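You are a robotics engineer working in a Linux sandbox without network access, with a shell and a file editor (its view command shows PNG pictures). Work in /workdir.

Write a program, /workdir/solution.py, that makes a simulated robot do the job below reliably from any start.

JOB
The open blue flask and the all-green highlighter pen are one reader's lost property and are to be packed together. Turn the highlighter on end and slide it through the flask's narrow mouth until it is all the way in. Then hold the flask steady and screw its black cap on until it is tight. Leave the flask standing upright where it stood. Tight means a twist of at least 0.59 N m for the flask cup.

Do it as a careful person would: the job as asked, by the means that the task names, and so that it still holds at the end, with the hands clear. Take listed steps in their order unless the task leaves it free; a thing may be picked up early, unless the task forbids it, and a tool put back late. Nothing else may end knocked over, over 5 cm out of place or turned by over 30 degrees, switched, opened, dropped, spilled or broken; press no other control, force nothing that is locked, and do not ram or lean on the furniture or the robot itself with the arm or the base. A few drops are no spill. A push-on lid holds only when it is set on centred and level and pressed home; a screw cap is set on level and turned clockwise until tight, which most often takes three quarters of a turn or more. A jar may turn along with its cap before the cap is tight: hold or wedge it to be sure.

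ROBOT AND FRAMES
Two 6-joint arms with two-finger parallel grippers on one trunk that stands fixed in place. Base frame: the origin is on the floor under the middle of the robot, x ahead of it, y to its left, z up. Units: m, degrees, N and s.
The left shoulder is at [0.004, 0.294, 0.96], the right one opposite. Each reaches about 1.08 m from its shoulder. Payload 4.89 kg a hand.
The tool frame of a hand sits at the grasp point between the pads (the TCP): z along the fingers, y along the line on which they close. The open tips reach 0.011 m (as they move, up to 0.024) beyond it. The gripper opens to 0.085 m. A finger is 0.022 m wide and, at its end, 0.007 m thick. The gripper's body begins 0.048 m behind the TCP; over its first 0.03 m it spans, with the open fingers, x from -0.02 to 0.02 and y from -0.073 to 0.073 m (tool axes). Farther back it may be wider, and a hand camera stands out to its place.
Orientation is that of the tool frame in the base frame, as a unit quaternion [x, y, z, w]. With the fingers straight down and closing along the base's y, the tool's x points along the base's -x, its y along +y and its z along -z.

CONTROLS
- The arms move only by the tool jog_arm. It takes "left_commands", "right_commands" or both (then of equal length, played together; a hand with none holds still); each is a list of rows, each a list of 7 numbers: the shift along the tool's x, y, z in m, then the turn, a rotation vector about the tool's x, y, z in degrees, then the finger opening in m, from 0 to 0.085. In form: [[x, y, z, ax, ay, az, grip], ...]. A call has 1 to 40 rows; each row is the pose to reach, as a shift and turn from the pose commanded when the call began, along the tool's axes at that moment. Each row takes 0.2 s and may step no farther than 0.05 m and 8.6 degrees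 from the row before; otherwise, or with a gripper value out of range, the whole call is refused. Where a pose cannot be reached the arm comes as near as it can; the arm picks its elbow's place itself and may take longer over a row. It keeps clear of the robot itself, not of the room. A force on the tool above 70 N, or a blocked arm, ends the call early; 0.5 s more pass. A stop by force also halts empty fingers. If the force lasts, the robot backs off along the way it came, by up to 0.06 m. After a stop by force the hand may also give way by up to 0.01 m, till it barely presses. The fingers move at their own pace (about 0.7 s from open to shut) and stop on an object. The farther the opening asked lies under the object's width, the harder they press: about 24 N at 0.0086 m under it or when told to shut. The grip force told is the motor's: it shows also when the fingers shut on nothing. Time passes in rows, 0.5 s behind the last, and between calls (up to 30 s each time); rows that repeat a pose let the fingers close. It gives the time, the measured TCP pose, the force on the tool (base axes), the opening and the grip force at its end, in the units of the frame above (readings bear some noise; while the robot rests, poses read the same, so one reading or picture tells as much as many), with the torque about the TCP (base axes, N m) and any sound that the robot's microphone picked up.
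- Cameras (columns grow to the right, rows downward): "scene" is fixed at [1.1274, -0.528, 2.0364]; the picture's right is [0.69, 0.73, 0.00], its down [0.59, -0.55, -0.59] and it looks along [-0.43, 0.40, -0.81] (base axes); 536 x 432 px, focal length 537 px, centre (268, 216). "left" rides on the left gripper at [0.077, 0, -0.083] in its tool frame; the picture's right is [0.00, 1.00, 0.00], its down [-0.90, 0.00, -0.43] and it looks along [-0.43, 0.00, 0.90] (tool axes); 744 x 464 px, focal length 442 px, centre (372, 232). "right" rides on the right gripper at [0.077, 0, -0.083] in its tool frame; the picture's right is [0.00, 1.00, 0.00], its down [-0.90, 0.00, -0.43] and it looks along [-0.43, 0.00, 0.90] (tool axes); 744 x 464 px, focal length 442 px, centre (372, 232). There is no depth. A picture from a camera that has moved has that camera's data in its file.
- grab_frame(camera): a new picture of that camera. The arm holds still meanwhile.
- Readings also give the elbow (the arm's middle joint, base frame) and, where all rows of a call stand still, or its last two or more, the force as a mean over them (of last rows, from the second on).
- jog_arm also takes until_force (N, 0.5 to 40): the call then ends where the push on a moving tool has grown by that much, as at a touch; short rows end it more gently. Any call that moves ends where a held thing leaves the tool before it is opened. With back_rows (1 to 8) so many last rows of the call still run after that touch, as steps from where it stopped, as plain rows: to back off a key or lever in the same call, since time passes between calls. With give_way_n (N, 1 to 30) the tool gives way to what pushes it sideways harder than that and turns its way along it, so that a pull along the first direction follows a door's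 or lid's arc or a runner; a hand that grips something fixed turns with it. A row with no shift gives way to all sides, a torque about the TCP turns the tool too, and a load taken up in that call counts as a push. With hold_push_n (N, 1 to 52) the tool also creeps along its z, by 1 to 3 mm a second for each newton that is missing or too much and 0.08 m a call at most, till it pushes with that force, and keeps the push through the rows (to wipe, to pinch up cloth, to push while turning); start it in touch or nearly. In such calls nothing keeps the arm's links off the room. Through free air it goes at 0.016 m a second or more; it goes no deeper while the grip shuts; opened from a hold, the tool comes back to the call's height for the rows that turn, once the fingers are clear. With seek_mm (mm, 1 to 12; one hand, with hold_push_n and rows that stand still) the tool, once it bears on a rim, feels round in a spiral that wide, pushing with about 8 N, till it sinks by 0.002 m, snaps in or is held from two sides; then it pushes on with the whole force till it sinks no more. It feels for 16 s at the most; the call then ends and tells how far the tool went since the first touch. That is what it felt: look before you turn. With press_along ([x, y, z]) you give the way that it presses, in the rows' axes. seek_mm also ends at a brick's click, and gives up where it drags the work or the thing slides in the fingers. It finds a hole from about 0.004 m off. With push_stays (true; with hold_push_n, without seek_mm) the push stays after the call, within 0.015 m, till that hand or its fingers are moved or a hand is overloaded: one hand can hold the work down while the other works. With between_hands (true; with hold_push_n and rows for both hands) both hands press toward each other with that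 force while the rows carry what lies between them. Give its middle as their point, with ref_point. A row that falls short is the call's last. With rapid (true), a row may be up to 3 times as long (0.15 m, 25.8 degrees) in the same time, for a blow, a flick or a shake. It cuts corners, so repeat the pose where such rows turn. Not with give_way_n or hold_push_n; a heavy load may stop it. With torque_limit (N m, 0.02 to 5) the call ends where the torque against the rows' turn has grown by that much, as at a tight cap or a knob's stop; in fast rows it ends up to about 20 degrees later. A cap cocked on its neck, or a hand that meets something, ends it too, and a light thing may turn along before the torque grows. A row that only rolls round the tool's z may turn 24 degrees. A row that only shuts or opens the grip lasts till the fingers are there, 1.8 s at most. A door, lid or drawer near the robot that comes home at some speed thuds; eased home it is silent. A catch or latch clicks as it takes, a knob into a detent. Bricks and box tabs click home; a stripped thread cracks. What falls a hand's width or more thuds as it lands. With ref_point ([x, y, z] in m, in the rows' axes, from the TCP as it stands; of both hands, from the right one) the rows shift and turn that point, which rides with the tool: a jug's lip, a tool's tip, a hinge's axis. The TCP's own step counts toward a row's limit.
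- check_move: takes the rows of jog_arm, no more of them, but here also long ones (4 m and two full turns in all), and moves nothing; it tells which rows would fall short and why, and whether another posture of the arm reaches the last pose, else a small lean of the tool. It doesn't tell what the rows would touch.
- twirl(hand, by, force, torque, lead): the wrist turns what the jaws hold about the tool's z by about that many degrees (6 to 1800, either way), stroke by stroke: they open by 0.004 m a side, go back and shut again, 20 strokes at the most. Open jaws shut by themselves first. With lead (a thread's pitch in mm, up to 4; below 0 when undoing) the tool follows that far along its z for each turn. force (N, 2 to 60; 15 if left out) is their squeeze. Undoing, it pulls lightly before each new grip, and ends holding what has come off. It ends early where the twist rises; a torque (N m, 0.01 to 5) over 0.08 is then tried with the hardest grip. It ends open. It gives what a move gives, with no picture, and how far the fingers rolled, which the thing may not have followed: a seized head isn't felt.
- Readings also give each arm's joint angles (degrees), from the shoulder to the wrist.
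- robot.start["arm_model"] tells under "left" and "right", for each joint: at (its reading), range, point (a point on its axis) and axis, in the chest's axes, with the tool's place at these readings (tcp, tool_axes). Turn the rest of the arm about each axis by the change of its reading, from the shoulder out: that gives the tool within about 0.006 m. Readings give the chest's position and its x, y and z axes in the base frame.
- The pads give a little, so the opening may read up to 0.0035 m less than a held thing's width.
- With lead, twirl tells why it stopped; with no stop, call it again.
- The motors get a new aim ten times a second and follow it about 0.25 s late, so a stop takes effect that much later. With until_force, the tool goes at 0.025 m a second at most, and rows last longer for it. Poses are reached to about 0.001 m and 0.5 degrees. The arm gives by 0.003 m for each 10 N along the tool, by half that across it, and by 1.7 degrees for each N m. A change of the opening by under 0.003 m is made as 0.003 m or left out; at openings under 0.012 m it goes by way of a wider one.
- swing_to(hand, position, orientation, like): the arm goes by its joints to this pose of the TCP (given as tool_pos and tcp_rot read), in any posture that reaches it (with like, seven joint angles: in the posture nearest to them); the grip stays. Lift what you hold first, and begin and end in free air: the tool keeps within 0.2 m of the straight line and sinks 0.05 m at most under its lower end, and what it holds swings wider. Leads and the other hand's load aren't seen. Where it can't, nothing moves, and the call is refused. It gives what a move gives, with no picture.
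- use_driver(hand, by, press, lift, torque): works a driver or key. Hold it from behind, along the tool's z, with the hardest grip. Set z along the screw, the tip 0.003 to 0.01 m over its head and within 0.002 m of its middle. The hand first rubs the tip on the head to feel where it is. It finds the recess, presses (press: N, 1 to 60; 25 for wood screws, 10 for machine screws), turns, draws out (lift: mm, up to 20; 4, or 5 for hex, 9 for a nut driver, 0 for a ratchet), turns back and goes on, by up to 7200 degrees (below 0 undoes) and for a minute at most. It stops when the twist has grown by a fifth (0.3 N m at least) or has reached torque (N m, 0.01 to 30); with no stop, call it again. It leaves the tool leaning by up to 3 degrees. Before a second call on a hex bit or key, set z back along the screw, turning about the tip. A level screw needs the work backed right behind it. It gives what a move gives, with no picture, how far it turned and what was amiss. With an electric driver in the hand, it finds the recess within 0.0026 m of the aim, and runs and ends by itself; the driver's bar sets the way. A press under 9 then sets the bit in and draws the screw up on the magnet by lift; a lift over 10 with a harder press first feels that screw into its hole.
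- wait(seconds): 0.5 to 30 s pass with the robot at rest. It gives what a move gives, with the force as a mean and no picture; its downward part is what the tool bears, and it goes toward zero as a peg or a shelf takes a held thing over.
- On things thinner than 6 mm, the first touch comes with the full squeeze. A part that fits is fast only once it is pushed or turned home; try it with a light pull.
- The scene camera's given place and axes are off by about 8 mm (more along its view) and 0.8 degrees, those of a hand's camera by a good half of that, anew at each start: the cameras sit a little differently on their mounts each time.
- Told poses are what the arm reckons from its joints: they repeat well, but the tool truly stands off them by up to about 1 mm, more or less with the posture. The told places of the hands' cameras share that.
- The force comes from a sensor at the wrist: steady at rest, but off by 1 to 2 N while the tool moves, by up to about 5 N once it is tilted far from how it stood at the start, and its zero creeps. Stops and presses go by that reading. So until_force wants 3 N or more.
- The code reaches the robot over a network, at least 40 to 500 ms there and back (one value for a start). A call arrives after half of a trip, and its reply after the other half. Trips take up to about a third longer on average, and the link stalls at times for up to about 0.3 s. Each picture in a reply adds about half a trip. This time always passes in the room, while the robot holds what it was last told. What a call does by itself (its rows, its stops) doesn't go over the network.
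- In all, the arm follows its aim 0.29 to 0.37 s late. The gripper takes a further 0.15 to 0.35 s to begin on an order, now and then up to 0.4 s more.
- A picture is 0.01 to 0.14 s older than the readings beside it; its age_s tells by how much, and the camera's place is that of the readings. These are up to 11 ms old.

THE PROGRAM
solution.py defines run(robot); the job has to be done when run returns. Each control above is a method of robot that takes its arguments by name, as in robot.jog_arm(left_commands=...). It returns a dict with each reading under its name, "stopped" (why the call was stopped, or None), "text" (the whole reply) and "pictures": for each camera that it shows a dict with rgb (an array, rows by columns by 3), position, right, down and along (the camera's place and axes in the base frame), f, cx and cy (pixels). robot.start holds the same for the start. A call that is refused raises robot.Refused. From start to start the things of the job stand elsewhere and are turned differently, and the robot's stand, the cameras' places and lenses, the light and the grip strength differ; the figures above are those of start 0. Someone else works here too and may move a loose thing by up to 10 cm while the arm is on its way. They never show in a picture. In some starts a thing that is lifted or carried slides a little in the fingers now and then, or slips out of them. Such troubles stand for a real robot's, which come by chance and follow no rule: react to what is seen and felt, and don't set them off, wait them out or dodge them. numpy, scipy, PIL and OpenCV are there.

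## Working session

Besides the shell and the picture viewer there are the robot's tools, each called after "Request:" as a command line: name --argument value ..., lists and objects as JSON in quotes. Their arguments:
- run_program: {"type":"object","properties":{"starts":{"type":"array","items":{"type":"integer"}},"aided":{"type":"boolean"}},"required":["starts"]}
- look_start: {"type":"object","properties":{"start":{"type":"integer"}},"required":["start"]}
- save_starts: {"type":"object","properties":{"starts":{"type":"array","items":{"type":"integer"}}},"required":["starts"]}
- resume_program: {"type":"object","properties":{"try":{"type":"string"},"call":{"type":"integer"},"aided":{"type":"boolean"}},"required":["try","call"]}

Start 0 reads:
time_s: 0.0
left_tool_pos: [0.3615, 0.1406, 1.3023]
left_tcp_rot: [0.0, 1.0, 0.0, 0.0]
left_wrist_force: [0.0, 0.0, 0.0]
left_ft_torque: [0.0, 0.0, 0.0]
left_width: 0.0851
left_finger_force: 0.0
left_joint angles: [23.8, -9.1, 0.0, 74.3, 65.2, 90.0, 23.8]
left_elbow: [-0.004, 0.441, 1.3801]
right_tool_pos: [0.5242, -0.3327, 1.2175]
right_tcp_rot: [0.0, 1.0, 0.0, 0.0]
right_wrist_force: [0.0, 0.0, 0.0]
right_ft_torque: [0.0, 0.0, 0.0]
right_width: 0.0851
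right_finger_force: 0.1
right_joint angles: [-5.8, -4.2, 0.0, 83.1, 78.8, 90.0, -5.8]
right_elbow: [0.0289, -0.41, 1.384]
chest position: [0.0001, -0.0001, 0.96]
chest axes: [[1.0, -0.0002, 0.0], [0.0002, 1.0, 0.0], [0.0, 0.0, 1.0]]
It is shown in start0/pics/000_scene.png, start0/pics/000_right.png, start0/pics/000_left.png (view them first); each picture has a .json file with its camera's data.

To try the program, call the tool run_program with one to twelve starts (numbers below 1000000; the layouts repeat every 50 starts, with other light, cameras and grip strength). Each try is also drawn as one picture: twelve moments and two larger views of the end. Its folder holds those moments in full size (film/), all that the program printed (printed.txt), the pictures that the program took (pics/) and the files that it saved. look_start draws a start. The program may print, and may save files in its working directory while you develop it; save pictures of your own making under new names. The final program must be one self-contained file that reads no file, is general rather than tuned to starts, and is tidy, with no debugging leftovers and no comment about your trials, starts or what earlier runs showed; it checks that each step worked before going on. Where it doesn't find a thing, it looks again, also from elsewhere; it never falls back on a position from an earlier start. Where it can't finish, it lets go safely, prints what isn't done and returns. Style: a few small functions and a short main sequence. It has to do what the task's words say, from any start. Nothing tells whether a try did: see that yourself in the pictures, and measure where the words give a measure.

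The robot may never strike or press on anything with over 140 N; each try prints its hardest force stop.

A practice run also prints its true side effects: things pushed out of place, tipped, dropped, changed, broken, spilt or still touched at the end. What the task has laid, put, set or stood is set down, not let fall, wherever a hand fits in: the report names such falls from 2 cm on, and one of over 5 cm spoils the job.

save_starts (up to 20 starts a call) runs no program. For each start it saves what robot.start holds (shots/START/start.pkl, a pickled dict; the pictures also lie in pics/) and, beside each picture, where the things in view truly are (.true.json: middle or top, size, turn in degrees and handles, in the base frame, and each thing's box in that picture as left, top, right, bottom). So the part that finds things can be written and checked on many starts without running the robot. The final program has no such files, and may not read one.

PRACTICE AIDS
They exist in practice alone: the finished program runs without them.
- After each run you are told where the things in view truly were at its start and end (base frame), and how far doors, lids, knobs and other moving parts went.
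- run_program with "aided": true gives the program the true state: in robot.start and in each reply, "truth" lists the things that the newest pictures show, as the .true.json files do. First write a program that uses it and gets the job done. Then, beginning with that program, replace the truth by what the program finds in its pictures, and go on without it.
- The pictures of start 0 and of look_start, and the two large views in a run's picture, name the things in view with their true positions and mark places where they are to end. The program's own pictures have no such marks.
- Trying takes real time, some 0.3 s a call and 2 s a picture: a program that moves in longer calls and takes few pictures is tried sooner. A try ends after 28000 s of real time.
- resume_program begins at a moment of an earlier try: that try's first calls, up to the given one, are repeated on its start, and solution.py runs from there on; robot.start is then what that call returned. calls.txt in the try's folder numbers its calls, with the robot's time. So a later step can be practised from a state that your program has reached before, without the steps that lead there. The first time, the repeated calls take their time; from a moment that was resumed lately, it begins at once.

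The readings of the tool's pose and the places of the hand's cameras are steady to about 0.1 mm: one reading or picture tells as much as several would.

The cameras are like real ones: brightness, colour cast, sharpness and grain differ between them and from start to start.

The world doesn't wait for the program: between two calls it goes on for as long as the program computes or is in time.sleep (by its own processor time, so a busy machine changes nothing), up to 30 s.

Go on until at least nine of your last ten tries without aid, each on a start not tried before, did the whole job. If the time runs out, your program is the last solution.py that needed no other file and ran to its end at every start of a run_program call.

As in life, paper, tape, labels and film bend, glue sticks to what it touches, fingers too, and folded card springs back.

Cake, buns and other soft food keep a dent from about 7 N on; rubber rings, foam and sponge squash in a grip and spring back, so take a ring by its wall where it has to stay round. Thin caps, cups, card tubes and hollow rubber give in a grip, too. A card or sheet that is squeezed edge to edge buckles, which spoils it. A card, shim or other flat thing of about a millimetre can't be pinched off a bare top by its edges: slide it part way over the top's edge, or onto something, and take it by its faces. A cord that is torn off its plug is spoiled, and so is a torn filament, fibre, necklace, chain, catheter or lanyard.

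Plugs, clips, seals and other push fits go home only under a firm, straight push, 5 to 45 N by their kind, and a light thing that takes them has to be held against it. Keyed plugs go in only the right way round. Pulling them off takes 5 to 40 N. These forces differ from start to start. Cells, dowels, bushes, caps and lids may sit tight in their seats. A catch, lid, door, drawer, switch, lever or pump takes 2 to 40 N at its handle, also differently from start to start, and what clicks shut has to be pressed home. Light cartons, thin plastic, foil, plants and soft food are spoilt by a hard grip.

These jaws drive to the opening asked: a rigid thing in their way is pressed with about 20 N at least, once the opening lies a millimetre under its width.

```bash
cd /workdir; ls -laR . | head -50; cat start0/pics/*.json; nproc; free -g; python3 -V
```

```text
.:
total 16
drwxr-xr-x  4 agent agent 4096 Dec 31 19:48 .
drwxr-xr-x 22 root  root  4096 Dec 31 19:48 ..
drwxr-xr-x  2 agent agent 4096 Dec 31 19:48 pics
drwxr-xr-x  3 agent agent 4096 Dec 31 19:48 start0

./pics:
total 8
drwxr-xr-x 2 agent agent 4096 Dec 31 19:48 .
drwxr-xr-x 4 agent agent 4096 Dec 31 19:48 ..

./start0:
total 12
drwxr-xr-x 3 agent agent 4096 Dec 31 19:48 .
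drwxr-xr-x 4 agent agent 4096 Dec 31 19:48 ..
drwxr-xr-x 2 agent agent 4096 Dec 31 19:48 pics

./start0/pics:
total 1056
drwxr-xr-x 2 agent agent   4096 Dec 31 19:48 .
drwxr-xr-x 3 agent agent   4096 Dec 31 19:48 ..
-rw-r--r-- 1 agent agent    197 Jan  1  1970 000_left.json
-rw-r--r-- 1 agent agent 338362 Jan  1  1970 000_left.png
-rw-r--r-- 1 agent agent    198 Jan  1  1970 000_right.json
-rw-r--r-- 1 agent agent 332024 Jan  1  1970 000_right.png
-rw-r--r-- 1 agent agent    197 Jan  1  1970 000_scene.json
-rw-r--r-- 1 agent agent 383949 Jan  1  1970 000_scene.png
{"position": [0.2846, 0.1404, 1.3851], "right": [0.0026, 1.0, -0.0006], "down": [0.9022, -0.0021, 0.4312], "along": [0.4312, -0.0017, -0.9022], "f": 442.4, "cx": 372.0, "cy": 232.0, "age_s": 0.033}{"position": [0.4472, -0.3325, 1.2999], "right": [0.0021, 1.0, -0.0002], "down": [0.9027, -0.0018, 0.4302], "along": [0.4302, -0.0011, -0.9028], "f": 442.4, "cx": 372.0, "cy": 232.0, "age_s": 0.032}{"position": [1.1274, -0.528, 2.0364], "right": [0.6853, 0.7282, 0.0], "down": [0.5881, -0.5534, -0.5899], "along": [-0.4296, 0.4043, -0.8075], "f": 536.7, "cx": 268.0, "cy": 216.0, "age_s": 0.121}2
               total        used        free      shared  buff/cache   available
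Mem:               3           0           3           0           0           3
Swap:              0           0           0
Python 3.13.15
```

View /workdir/start0/pics/000_scene.png

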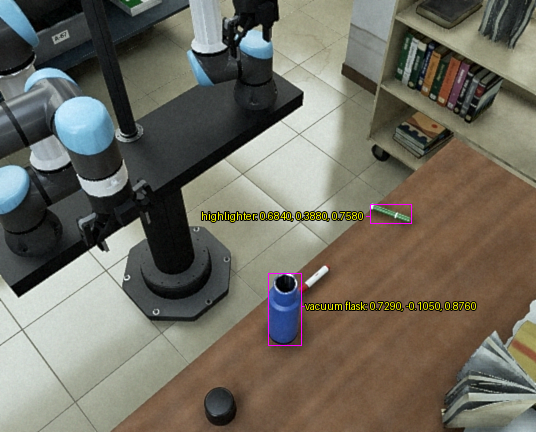

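View /workdir/start0/pics/000_right.png

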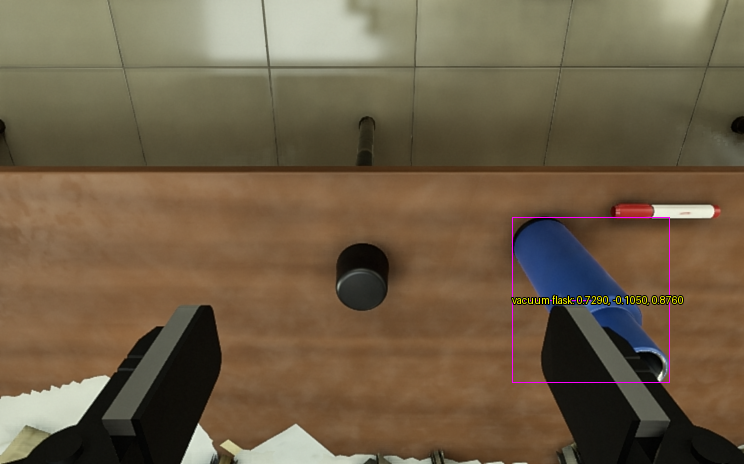

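View /workdir/start0/pics/000_left.png

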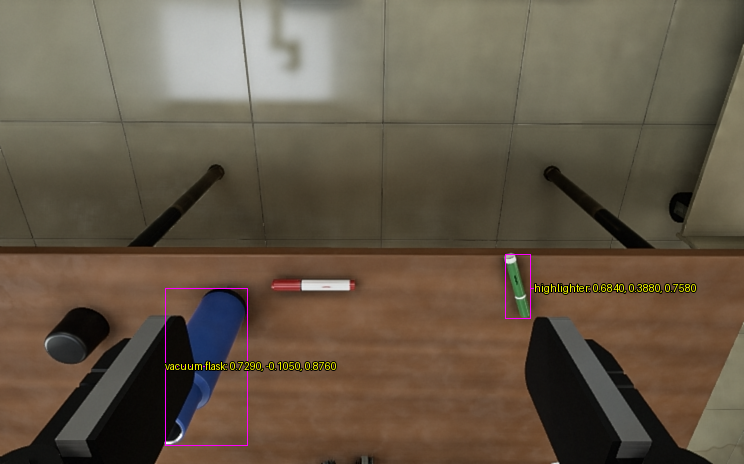

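Request:
save_starts --starts '[0,1,2,3,4,5,6,7,8,9,10,11,12,13,14,15,16,17,18,19]'

```text
shots/0: start.pkl, pics/000_scene.true.json, pics/000_right.true.json, pics/000_left.true.json
shots/1: start.pkl, pics/000_scene.true.json, pics/000_right.true.json, pics/000_left.true.json
shots/2: start.pkl, pics/000_scene.true.json, pics/000_right.true.json, pics/000_left.true.json
shots/3: start.pkl, pics/000_scene.true.json, pics/000_right.true.json, pics/000_left.true.json
shots/4: start.pkl, pics/000_scene.true.json, pics/000_right.true.json, pics/000_left.true.json
shots/5: start.pkl, pics/000_scene.true.json, pics/000_right.true.json, pics/000_left.true.json
shots/6: start.pkl, pics/000_scene.true.json, pics/000_right.true.json, pics/000_left.true.json
shots/7: start.pkl, pics/000_scene.true.json, pics/000_right.true.json, pics/000_left.true.json
shots/8: start.pkl, pics/000_scene.true.json, pics/000_right.true.json, pics/000_left.true.json
shots/9: start.pkl, pics/000_scene.true.json, pics/000_right.true.json, pics/000_left.true.json
shots/10: start.pkl, pics/000_scene.true.json, pics/000_right.true.json, pics/000_left.true.json
shots/11: start.pkl, pics/000_scene.true.json, pics/000_right.true.json, pics/000_left.true.json
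shots/12: start.pkl, pics/000_scene.true.json, pics/000_right.true.json, pics/000_left.true.json
shots/13: start.pkl, pics/000_scene.true.json, pics/000_right.true.json, pics/000_left.true.json
shots/14: start.pkl, pics/000_scene.true.json, pics/000_right.true.json, pics/000_left.true.json
shots/15: start.pkl, pics/000_scene.true.json, pics/000_right.true.json, pics/000_left.true.json
shots/16: start.pkl, pics/000_scene.true.json, pics/000_right.true.json, pics/000_left.true.json
shots/17: start.pkl, pics/000_scene.true.json, pics/000_right.true.json, pics/000_left.true.json
shots/18: start.pkl, pics/000_scene.true.json, pics/000_right.true.json, pics/000_left.true.json
shots/19: start.pkl, pics/000_scene.true.json, pics/000_right.true.json, pics/000_left.true.json
```

```bash
cd /workdir; ls shots/0 shots/0/pics; cat shots/0/pics/*.true.json; python3 -c "
import pickle
d=pickle.load(open('shots/0/start.pkl','rb'))
for k,v in d.items():
    if k=='pictures':
        for c,p in v.items(): print(c,{a:(b.shape if a=='rgb' else b) for a,b in p.items()})
    else: print(repr(k),repr(v))
"
```

```text
shots/0:
pics
start.pkl

shots/0/pics:
000_left.json
000_left.png
000_left.true.json
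000_right.json
000_right.png
000_right.true.json
000_scene.json
000_scene.png
000_scene.true.json
{"time_s": 0.0, "things": [{"name": "highlighter", "centre": [0.684, 0.388, 0.758], "size": [0.122, 0.017, 0.017], "yaw": 21.0, "tilt": 0, "foot_top_z": [0.75, 0.767], "box": [505, 254, 530, 318]}, {"name": "vacuum flask", "centre": [0.729, -0.105, 0.876], "size": [0.076, 0.076, 0.253], "yaw": 155.0, "tilt": 0, "foot_top_z": [0.75, 1.003], "box": [165, 288, 247, 445]}]}{"time_s": 0.0, "things": [{"name": "highlighter", "centre": [0.684, 0.388, 0.758], "size": [0.122, 0.017, 0.017], "yaw": 21.0, "tilt": 0, "foot_top_z": [0.75, 0.767]}, {"name": "vacuum flask", "centre": [0.729, -0.105, 0.876], "size": [0.076, 0.076, 0.253], "yaw": 155.0, "tilt": 0, "foot_top_z": [0.75, 1.003], "box": [512, 217, 669, 382]}]}{"time_s": 0.0, "things": [{"name": "highlighter", "centre": [0.684, 0.388, 0.758], "size": [0.122, 0.017, 0.017], "yaw": 21.0, "tilt": 0, "foot_top_z": [0.75, 0.767], "box": [370, 204, 411, 223]}, {"name": "vacuum flask", "centre": [0.729, -0.105, 0.876], "size": [0.076, 0.076, 0.253], "yaw": 155.0, "tilt": 0, "foot_top_z": [0.75, 1.003], "box": [268, 273, 301, 345]}]}'stopped' None
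'text' 'time_s: 0.0\nleft_tool_pos: [0.3615, 0.1406, 1.3023]\nleft_tcp_rot: [0.0, 1.0, 0.0, 0.0]\nleft_wrist_force: [0.0, 0.0, 0.0]\nleft_ft_torque: [0.0, 0.0, 0.0]\nleft_width: 0.0851\nleft_finger_force: 0.0\nleft_joint angles: [23.8, -9.1, 0.0, 74.3, 65.2, 90.0, 23.8]\nleft_elbow: [-0.004, 0.441, 1.3801]\nright_tool_pos: [0.5242, -0.3327, 1.2175]\nright_tcp_rot: [0.0, 1.0, 0.0, 0.0]\nright_wrist_force: [0.0, 0.0, 0.0]\nright_ft_torque: [0.0, 0.0, 0.0]\nright_width: 0.0851\nright_finger_force: 0.1\nright_joint angles: [-5.8, -4.2, 0.0, 83.1, 78.8, 90.0, -5.8]\nright_elbow: [0.0289, -0.41, 1.384]\nchest position: [0.0001, -0.0001, 0.96]\nchest axes: [[1.0, -0.0002, 0.0], [0.0002, 1.0, 0.0], [0.0, 0.0, 1.0]]'
'time_s' 0.0
'left_tool_pos' [0.3615, 0.1406, 1.3023]
'left_tcp_rot' [0.0, 1.0, 0.0, 0.0]
'left_wrist_force' [0.0, 0.0, 0.0]
'left_ft_torque' [0.0, 0.0, 0.0]
'left_width' 0.0851
'left_finger_force' 0.0
'left_joint angles' [23.8, -9.1, 0.0, 74.3, 65.2, 90.0, 23.8]
'left_elbow' [-0.004, 0.441, 1.3801]
'right_tool_pos' [0.5242, -0.3327, 1.2175]
'right_tcp_rot' [0.0, 1.0, 0.0, 0.0]
'right_wrist_force' [0.0, 0.0, 0.0]
'right_ft_torque' [0.0, 0.0, 0.0]
'right_width' 0.0851
'right_finger_force' 0.1
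'right_joint angles' [-5.8, -4.2, 0.0, 83.1, 78.8, 90.0, -5.8]
'right_elbow' [0.0289, -0.41, 1.384]
'chest position' [0.0001, -0.0001, 0.96]
'chest axes' [[1.0, -0.0002, 0.0], [0.0002, 1.0, 0.0], [0.0, 0.0, 1.0]]
scene {'position': array([ 1.1274, -0.528 ,  2.0364]), 'right': array([0.6853, 0.7282, 0.    ]), 'down': array([ 0.5881, -0.5534, -0.5899]), 'along': array([-0.4296,  0.4043, -0.8075]), 'f': 536.7, 'cx': 268.0, 'cy': 216.0, 'age_s': 0.121, 'rgb': (432, 536, 3)}
right {'position': array([ 0.4472, -0.3325,  1.2999]), 'right': array([ 2.1e-03,  1.0e+00, -2.0e-04]), 'down': array([ 0.9027, -0.0018,  0.4302]), 'along': array([ 0.4302, -0.0011, -0.9028]), 'f': 442.4, 'cx': 372.0, 'cy': 232.0, 'age_s': 0.032, 'rgb': (464, 744, 3)}
left {'position': array([0.2846, 0.1404, 1.3851]), 'right': array([ 2.6e-03,  1.0e+00, -6.0e-04]), 'down': array([ 0.9022, -0.0021,  0.4312]), 'along': array([ 0.4312, -0.0017, -0.9022]), 'f': 442.4, 'cx': 372.0, 'cy': 232.0, 'age_s': 0.033, 'rgb': (464, 744, 3)}
'arm_model' {'left': {'at': [23.81, -9.11, 0.0, 74.27, 65.19, 90.02, 23.78], 'range': [[-170.0, 170.0], [-95.0, 112.0], [0.0, 0.0], [2.0, 164.0], [-66.0, 273.0], [-170.0, 170.0], [-175.0, 175.0]], 'point': [[0.06, 0.42, 0.0], [0.0043, 0.2937, 0.0], [0.0043, 0.2937, 0.0], [-0.0044, 0.4408, 0.4196], [0.3211, 0.2972, 0.5843], [0.2698, 0.181, 0.5843], [0.3614, 0.1406, 0.4844]], 'axis': [[0.0, 0.0, -1.0], [0.4036, 0.9149, 0.0], [0.0, 0.0, 0.0], [0.4036, 0.9149, 0.0], [-0.4036, -0.9149, 0.0], [0.9149, -0.4036, 0.0006], [-0.0007, -0.0001, 1.0]], 'slides': [False, False, False, False, False, False, False], 'tcp': [0.3615, 0.1406, 0.3423], 'tool_axes': [[-1.0, 0.0004, -0.0007], [0.0004, 1.0, 0.0001], [0.0007, 0.0001, -1.0]]}, 'right': {'at': [-5.81, -4.24, 0.0, 83.09, 78.84, 90.0, -5.8], 'range':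 [[-170.0, 170.0], [-95.0, 112.0], [0.0, 0.0], [2.0, 164.0], [-66.0, 273.0], [-170.0, 170.0], [-175.0, 175.0]], 'point': [[0.06, -0.42, 0.0], [0.074, -0.2827, 0.0], [0.074, -0.2827, 0.0], [0.0294, -0.4099, 0.4238], [0.4121, -0.4488, 0.4996], [0.4249, -0.3225, 0.4996], [0.5244, -0.3326, 0.3996]], 'axis': [[0.0, 0.0, 1.0], [0.1013, 0.9949, 0.0], [0.0, 0.0, 0.0], [0.1013, 0.9949, 0.0], [-0.1013, -0.9949, 0.0], [-0.9949, 0.1013, 0.0002], [-0.0002, 0.0001, -1.0]], 'slides': [False, False, False, False, False, False, False], 'tcp': [0.5244, -0.3326, 0.2576], 'tool_axes': [[-1.0, 0.0002, 0.0002], [0.0002, 1.0, 0.0001], [-0.0002, 0.0001, -1.0]]}}
```

```bash
cd /workdir; cat > show.py <<'E'
import pickle,json,glob,sys
import numpy as np
for s in range(50):
    try: d=pickle.load(open(f'shots/{s}/start.pkl','rb'))
    except: continue
    th={}
    for c in ['scene','left','right']:
        for t in json.load(open(f'shots/{s}/pics/000_{c}.true.json'))['things']:
            th[t['name']]=t
    print(s,d['left_tool_pos'],d['right_tool_pos'],d['pictures']['scene']['position'],d['pictures']['scene']['f'],d['pictures']['left']['f'], d['chest position'])
    for n,t in th.items(): print('    ',n,t['centre'],t['size'],t['yaw'],t['foot_top_z'])
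E
python3 show.py
python3 -c "
from PIL import Image
for k in range(0,20,10):
  W=Image.new('RGB',(536*4,432*3))
  for i in range(10):
    W.paste(Image.open(f'shots/{k+i}/pics/000_scene.png'),((i%4)*536,(i//4)*432))
  W.save(f'm_scene{k}.png')
"
```

```text
0 [0.3615, 0.1406, 1.3023] [0.5242, -0.3327, 1.2175] [ 1.1274 -0.528   2.0364] 536.7 442.4 [0.0001, -0.0001, 0.96]
     highlighter [0.684, 0.388, 0.758] [0.122, 0.017, 0.017] 21.0 [0.75, 0.767]
     vacuum flask [0.729, -0.105, 0.876] [0.076, 0.076, 0.253] 155.0 [0.75, 1.003]
1 [0.3782, 0.0841, 1.2772] [0.3392, -0.1888, 1.317] [ 0.8528 -0.201   1.4532] 517.9 442.4 [-0.0, 0.0002, 0.9601]
     highlighter [0.232, 0.197, 0.758] [0.122, 0.017, 0.017] 150.0 [0.75, 0.767]
     vacuum flask [0.3, -0.034, 0.876] [0.076, 0.076, 0.253] -43.0 [0.75, 1.003]
2 [0.492, 0.2677, 1.2147] [0.3608, -0.1426, 1.2653] [0.9414 0.3599 1.7586] 480.6 442.4 [0.0001, 0.0, 0.9601]
     highlighter [0.417, 0.55, 0.758] [0.122, 0.017, 0.017] -116.0 [0.75, 0.767]
     vacuum flask [0.353, -0.072, 0.876] [0.076, 0.076, 0.253] -19.0 [0.75, 1.003]
3 [0.4431, 0.1697, 1.2406] [0.4712, -0.3039, 1.2435] [ 0.9969 -0.0752  1.5998] 465.9 442.4 [-0.0001, 0.0, 0.9601]
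     highlighter [0.417, 0.374, 0.758] [0.122, 0.017, 0.017] 81.0 [0.75, 0.767]
     vacuum flask [0.379, -0.081, 0.876] [0.076, 0.076, 0.253] 34.0 [0.75, 1.003]
4 [0.3702, 0.1166, 1.2826] [0.3426, -0.1817, 1.3096] [-0.098   0.5287  1.7364] 431.5 442.4 [-0.0001, 0.0001, 0.9599]
     highlighter [0.375, 0.389, 0.758] [0.122, 0.017, 0.017] -141.0 [0.75, 0.767]
     vacuum flask [0.326, -0.147, 0.876] [0.076, 0.076, 0.253] 140.0 [0.75, 1.003]
5 [0.3882, -0.0028, 1.2185] [0.3958, -0.4647, 1.2165] [1.4357 0.22   2.2589] 593.5 442.4 [0.0003, -0.0, 0.9599]
     highlighter [0.349, 0.376, 0.758] [0.122, 0.017, 0.017] -168.0 [0.75, 0.767]
     vacuum flask [0.413, -0.344, 0.876] [0.076, 0.076, 0.253] 171.0 [0.75, 1.003]
6 [0.4147, 0.2302, 1.2671] [0.436, -0.1878, 1.2597] [1.0625 0.4168 1.6218] 437.7 442.4 [0.0, 0.0001, 0.96]
     highlighter [0.349, 0.645, 0.758] [0.122, 0.017, 0.017] 48.0 [0.75, 0.767]
     vacuum flask [0.313, -0.112, 0.876] [0.076, 0.076, 0.253] 73.0 [0.75, 1.003]
7 [0.3874, 0.0193, 1.1934] [0.3663, -0.4248, 1.2777] [ 0.1334 -0.8373  1.4388] 505.6 442.4 [-0.0002, -0.0001, 0.9601]
     highlighter [0.35, 0.09, 0.758] [0.122, 0.017, 0.017] 7.0 [0.75, 0.767]
     vacuum flask [0.401, -0.192, 0.876] [0.076, 0.076, 0.253] 32.0 [0.75, 1.003]
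8 [0.3664, 0.1283, 1.3175] [0.5086, -0.2351, 1.2281] [ 1.0443 -0.6535  1.5273] 402.4 442.4 [0.0, 0.0, 0.96]
     highlighter [0.683, 0.377, 0.758] [0.122, 0.017, 0.017] -106.0 [0.75, 0.767]
     vacuum flask [0.734, -0.106, 0.876] [0.076, 0.076, 0.253] 135.0 [0.75, 1.003]
9 [0.3878, 0.0072, 1.2248] [0.4551, -0.3272, 1.2235] [0.9543 0.2504 1.6522] 448.9 442.4 [-0.0, 0.0, 0.96]
     highlighter [0.375, 0.41, 0.758] [0.122, 0.017, 0.017] 124.0 [0.75, 0.767]
     vacuum flask [0.365, -0.204, 0.876] [0.076, 0.076, 0.253] 129.0 [0.75, 1.003]
10 [0.3709, 0.114, 1.3045] [0.4268, -0.2064, 1.2758] [0.7171 0.8185 1.8483] 593.5 442.4 [0.0001, 0.0, 0.96]
     highlighter [0.481, 0.248, 0.758] [0.122, 0.017, 0.017] 151.0 [0.75, 0.767]
     vacuum flask [0.466, -0.057, 0.876] [0.076, 0.076, 0.253] 88.0 [0.75, 1.003]
11 [0.3756, 0.0981, 1.2777] [0.333, -0.1993, 1.3095] [ 0.9022 -0.2347  1.5657] 439.5 442.4 [-0.0002, 0.0001, 0.96]
     highlighter [0.473, 0.086, 0.758] [0.122, 0.017, 0.017] -116.0 [0.75, 0.767]
     vacuum flask [0.273, -0.043, 0.876] [0.076, 0.076, 0.253] -33.0 [0.75, 1.003]
12 [0.3734, 0.1047, 1.3101] [0.5151, -0.2217, 1.2158] [0.0635 0.698  1.4453] 383.8 442.4 [0.0, -0.0, 0.9601]
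     highlighter [0.411, 0.292, 0.758] [0.122, 0.017, 0.017] 18.0 [0.75, 0.767]
     vacuum flask [0.619, -0.05, 0.876] [0.076, 0.076, 0.253] -90.0 [0.75, 1.003]
13 [0.4641, 0.0998, 1.1938] [0.3538, -0.1596, 1.2949] [0.806  0.6443 1.6979] 377.3 442.4 [0.0002, 0.0001, 0.9601]
     highlighter [0.79, 0.34, 0.758] [0.122, 0.017, 0.017] -51.0 [0.75, 0.767]
     vacuum flask [0.719, -0.147, 0.876] [0.076, 0.076, 0.253] 82.0 [0.75, 1.003]
14 [0.3735, 0.1051, 1.2485] [0.4416, -0.3456, 1.2759] [0.8104 0.0505 1.7233] 492.5 442.4 [-0.0001, 0.0001, 0.9599]
     highlighter [0.31, 0.26, 0.758] [0.122, 0.017, 0.017] -134.0 [0.75, 0.767]
     vacuum flask [0.289, -0.12, 0.876] [0.076, 0.076, 0.253] 107.0 [0.75, 1.003]
15 [0.3764, 0.0957, 1.2998] [0.5015, -0.2504, 1.2371] [ 0.7669 -0.3268  1.659 ] 545.3 442.4 [0.0001, -0.0001, 0.96]
     highlighter [0.258, 0.179, 0.758] [0.122, 0.017, 0.017] 155.0 [0.75, 0.767]
     vacuum flask [0.376, -0.01, 0.876] [0.076, 0.076, 0.253] -162.0 [0.75, 1.003]
16 [0.3848, 0.0489, 1.2401] [0.3504, -0.3192, 1.32] [ 1.0833 -0.4027  1.7646] 593.5 442.4 [-0.0001, -0.0001, 0.9601]
     highlighter [0.306, 0.097, 0.758] [0.122, 0.017, 0.017] -47.0 [0.75, 0.767]
     vacuum flask [0.274, -0.089, 0.876] [0.076, 0.076, 0.253] -63.0 [0.75, 1.003]
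17 [0.4428, 0.1702, 1.2198] [0.4182, -0.2225, 1.2836] [1.3877 0.3252 1.4936] 479.3 442.4 [0.0001, -0.0001, 0.96]
     highlighter [0.69, 0.357, 0.758] [0.122, 0.017, 0.017] 31.0 [0.75, 0.767]
     vacuum flask [0.824, -0.141, 0.876] [0.076, 0.076, 0.253] 114.0 [0.75, 1.003]
18 [0.3855, 0.0447, 1.2718] [0.3994, -0.3945, 1.2888] [0.8989 0.1079 1.6837] 444.1 442.4 [0.0001, -0.0002, 0.9599]
     highlighter [0.336, 0.307, 0.758] [0.122, 0.017, 0.017] 20.0 [0.75, 0.767]
     vacuum flask [0.395, -0.229, 0.876] [0.076, 0.076, 0.253] -90.0 [0.75, 1.003]
19 [0.4452, 0.1636, 1.245] [0.4957, -0.26, 1.2392] [1.3886 0.2052 1.722 ] 593.5 442.4 [0.0, -0.0001, 0.96]
     highlighter [0.364, 0.444, 0.758] [0.122, 0.017, 0.017] -86.0 [0.75, 0.767]
     vacuum flask [0.418, -0.137, 0.876] [0.076, 0.076, 0.253] 144.0 [0.75, 1.003]
```

View /workdir/m_scene0.png

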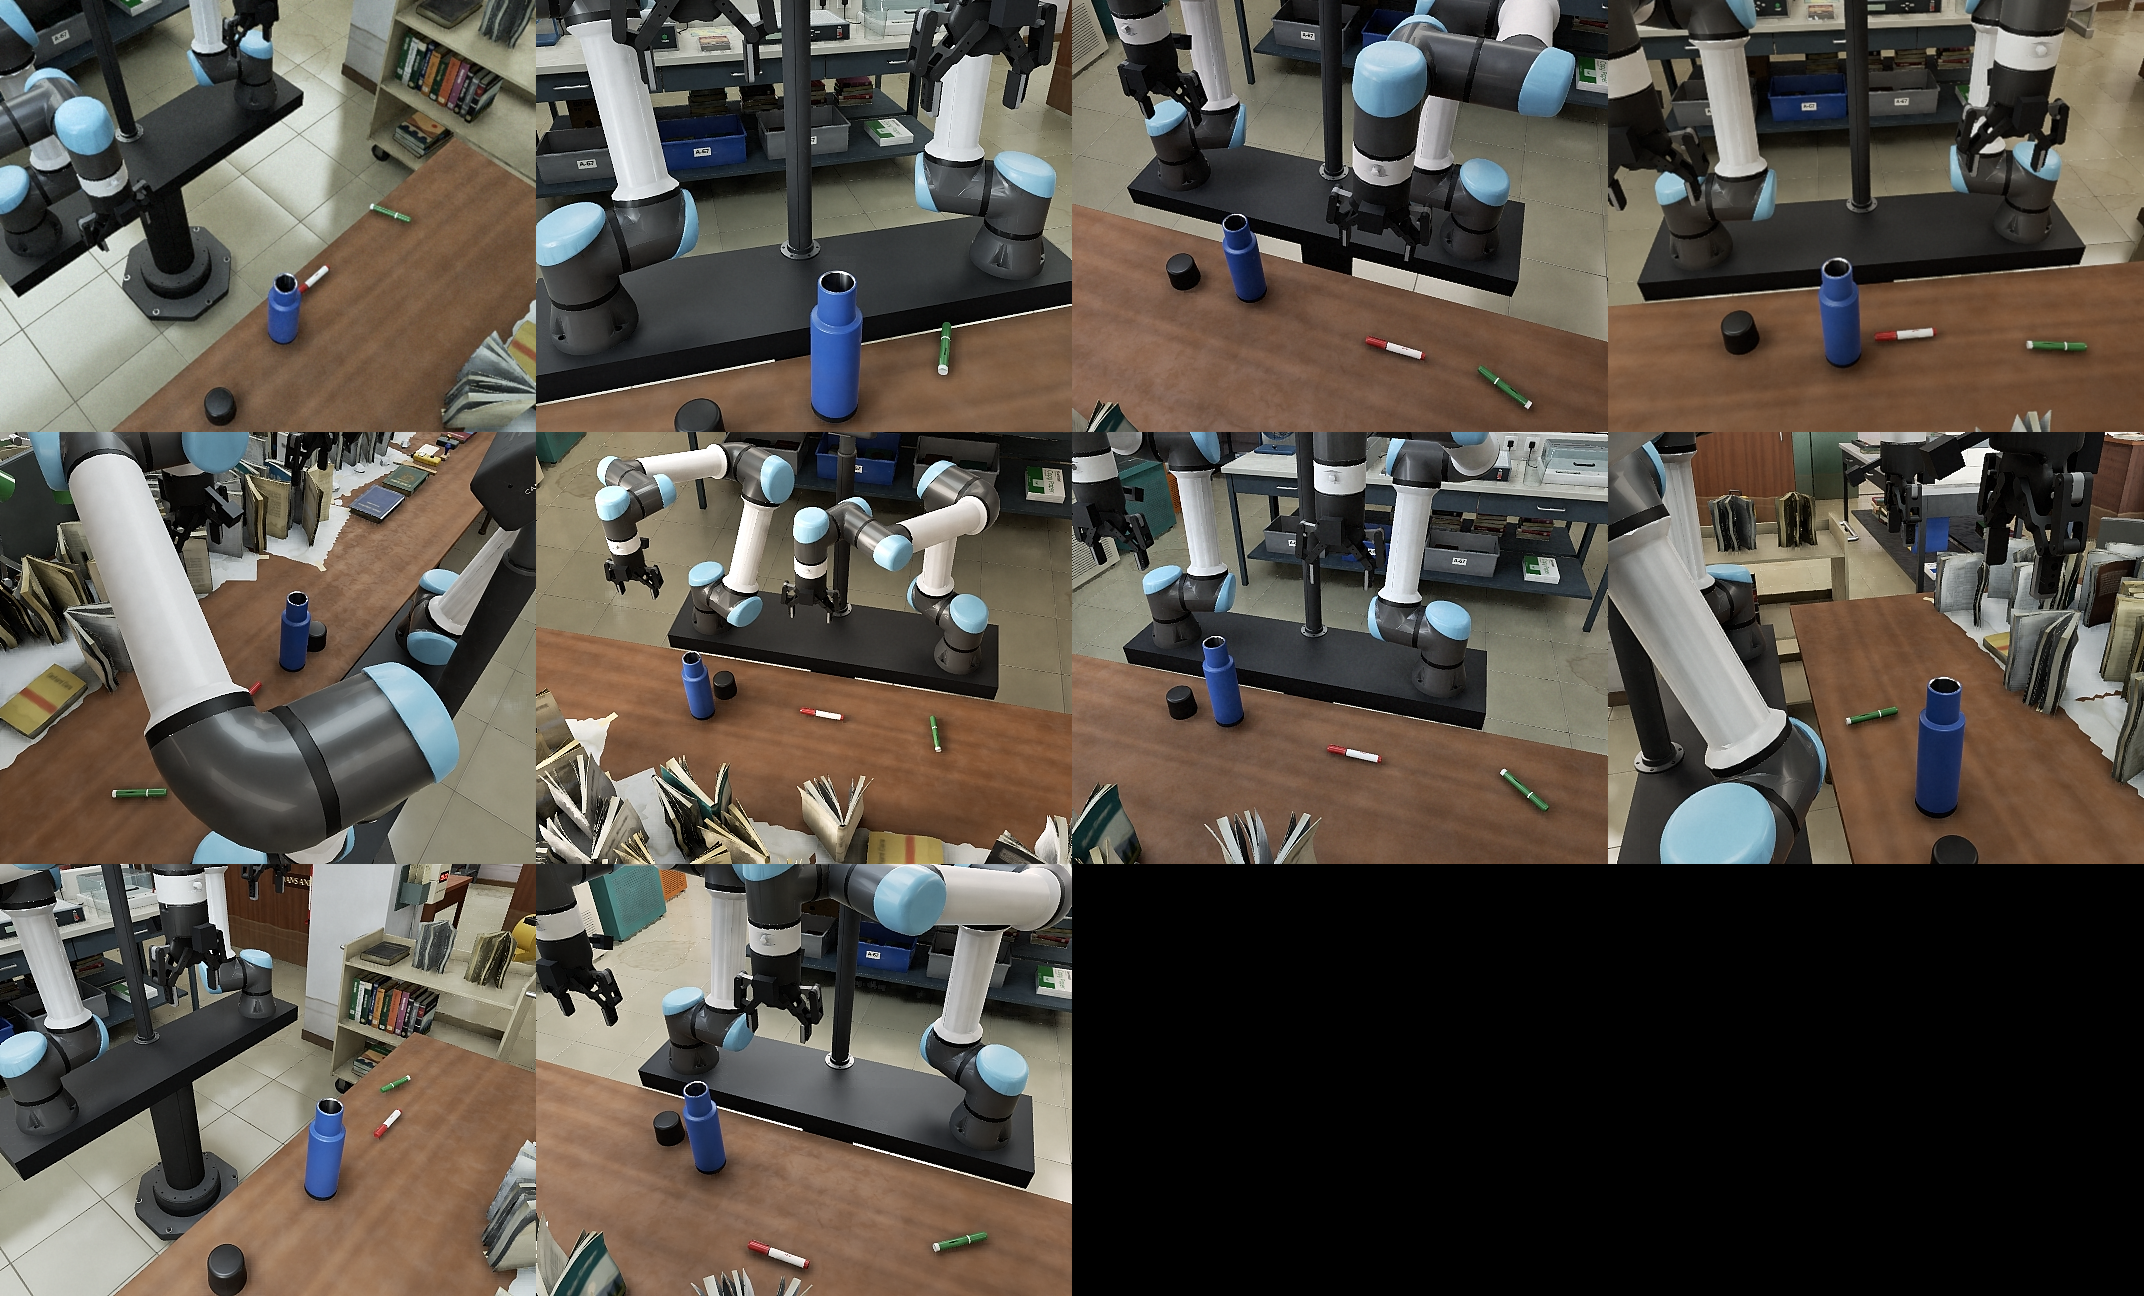

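View /workdir/m_scene10.png

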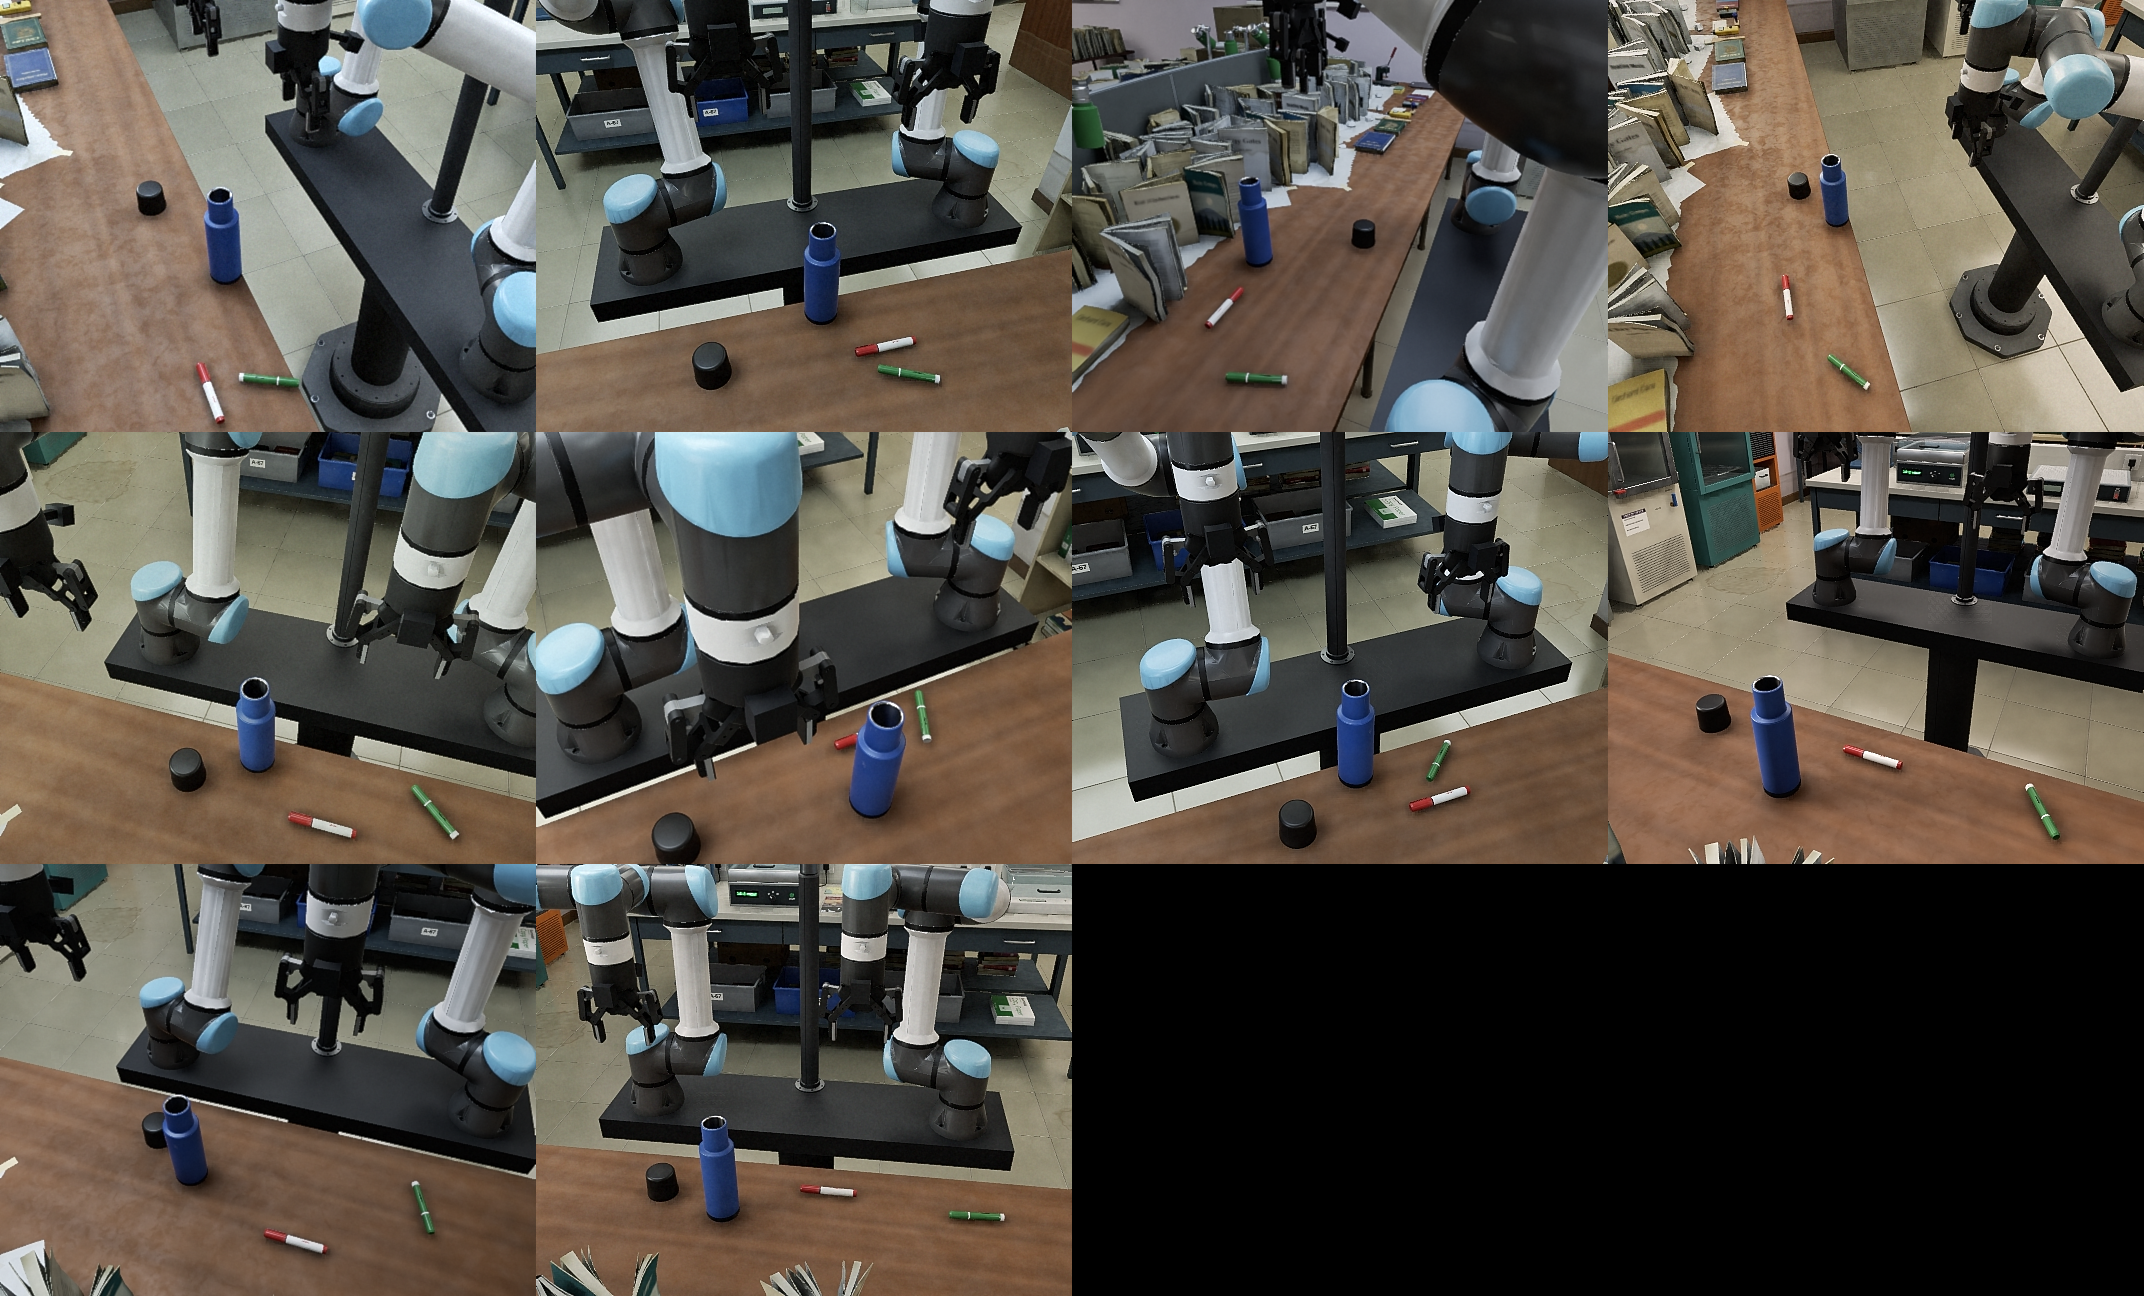

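Request:
save_starts --starts '[20,21,22,23,24,25,26,27,28,29,30,31,32,33,34,35,36,37,38,39]'

```text
shots/20: start.pkl, pics/000_scene.true.json, pics/000_right.true.json, pics/000_left.true.json
shots/21: start.pkl, pics/000_scene.true.json, pics/000_right.true.json, pics/000_left.true.json
shots/22: start.pkl, pics/000_scene.true.json, pics/000_right.true.json, pics/000_left.true.json
shots/23: start.pkl, pics/000_scene.true.json, pics/000_right.true.json, pics/000_left.true.json
shots/24: start.pkl, pics/000_scene.true.json, pics/000_right.true.json, pics/000_left.true.json
shots/25: start.pkl, pics/000_scene.true.json, pics/000_right.true.json, pics/000_left.true.json
shots/26: start.pkl, pics/000_scene.true.json, pics/000_right.true.json, pics/000_left.true.json
shots/27: start.pkl, pics/000_scene.true.json, pics/000_right.true.json, pics/000_left.true.json
shots/28: start.pkl, pics/000_scene.true.json, pics/000_right.true.json, pics/000_left.true.json
shots/29: start.pkl, pics/000_scene.true.json, pics/000_right.true.json, pics/000_left.true.json
shots/30: start.pkl, pics/000_scene.true.json, pics/000_right.true.json, pics/000_left.true.json
shots/31: start.pkl, pics/000_scene.true.json, pics/000_right.true.json, pics/000_left.true.json
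shots/32: start.pkl, pics/000_scene.true.json, pics/000_right.true.json, pics/000_left.true.json
shots/33: start.pkl, pics/000_scene.true.json, pics/000_right.true.json, pics/000_left.true.json
shots/34: start.pkl, pics/000_scene.true.json, pics/000_right.true.json, pics/000_left.true.json
shots/35: start.pkl, pics/000_scene.true.json, pics/000_right.true.json, pics/000_left.true.json
shots/36: start.pkl, pics/000_scene.true.json, pics/000_right.true.json, pics/000_left.true.json
shots/37: start.pkl, pics/000_scene.true.json, pics/000_right.true.json, pics/000_left.true.json
shots/38: start.pkl, pics/000_scene.true.json, pics/000_right.true.json, pics/000_left.true.json
shots/39: start.pkl, pics/000_scene.true.json, pics/000_right.true.json, pics/000_left.true.json
```

Request:
save_starts --starts '[40,41,42,43,44,45,46,47,48,49]'

```text
shots/40: start.pkl, pics/000_scene.true.json, pics/000_right.true.json, pics/000_left.true.json
shots/41: start.pkl, pics/000_scene.true.json, pics/000_right.true.json, pics/000_left.true.json
shots/42: start.pkl, pics/000_scene.true.json, pics/000_right.true.json, pics/000_left.true.json
shots/43: start.pkl, pics/000_scene.true.json, pics/000_right.true.json, pics/000_left.true.json
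shots/44: start.pkl, pics/000_scene.true.json, pics/000_right.true.json, pics/000_left.true.json
shots/45: start.pkl, pics/000_scene.true.json, pics/000_right.true.json, pics/000_left.true.json
shots/46: start.pkl, pics/000_scene.true.json, pics/000_right.true.json, pics/000_left.true.json
shots/47: start.pkl, pics/000_scene.true.json, pics/000_right.true.json, pics/000_left.true.json
shots/48: start.pkl, pics/000_scene.true.json, pics/000_right.true.json, pics/000_left.true.json
shots/49: start.pkl, pics/000_scene.true.json, pics/000_right.true.json, pics/000_left.true.json
```

```bash
cd /workdir; python3 -c "
from PIL import Image
W=Image.new('RGB',(496*4,310*4))
for i in range(8):
  for j,c in enumerate(['right','left']):
    W.paste(Image.open(f'shots/{i+1}/pics/000_{c}.png').resize((496,310)),(((i%2)*2+j)*496,(i//2)*310))
W.save('m_hand.png')
"
```

```text
(no output)
```

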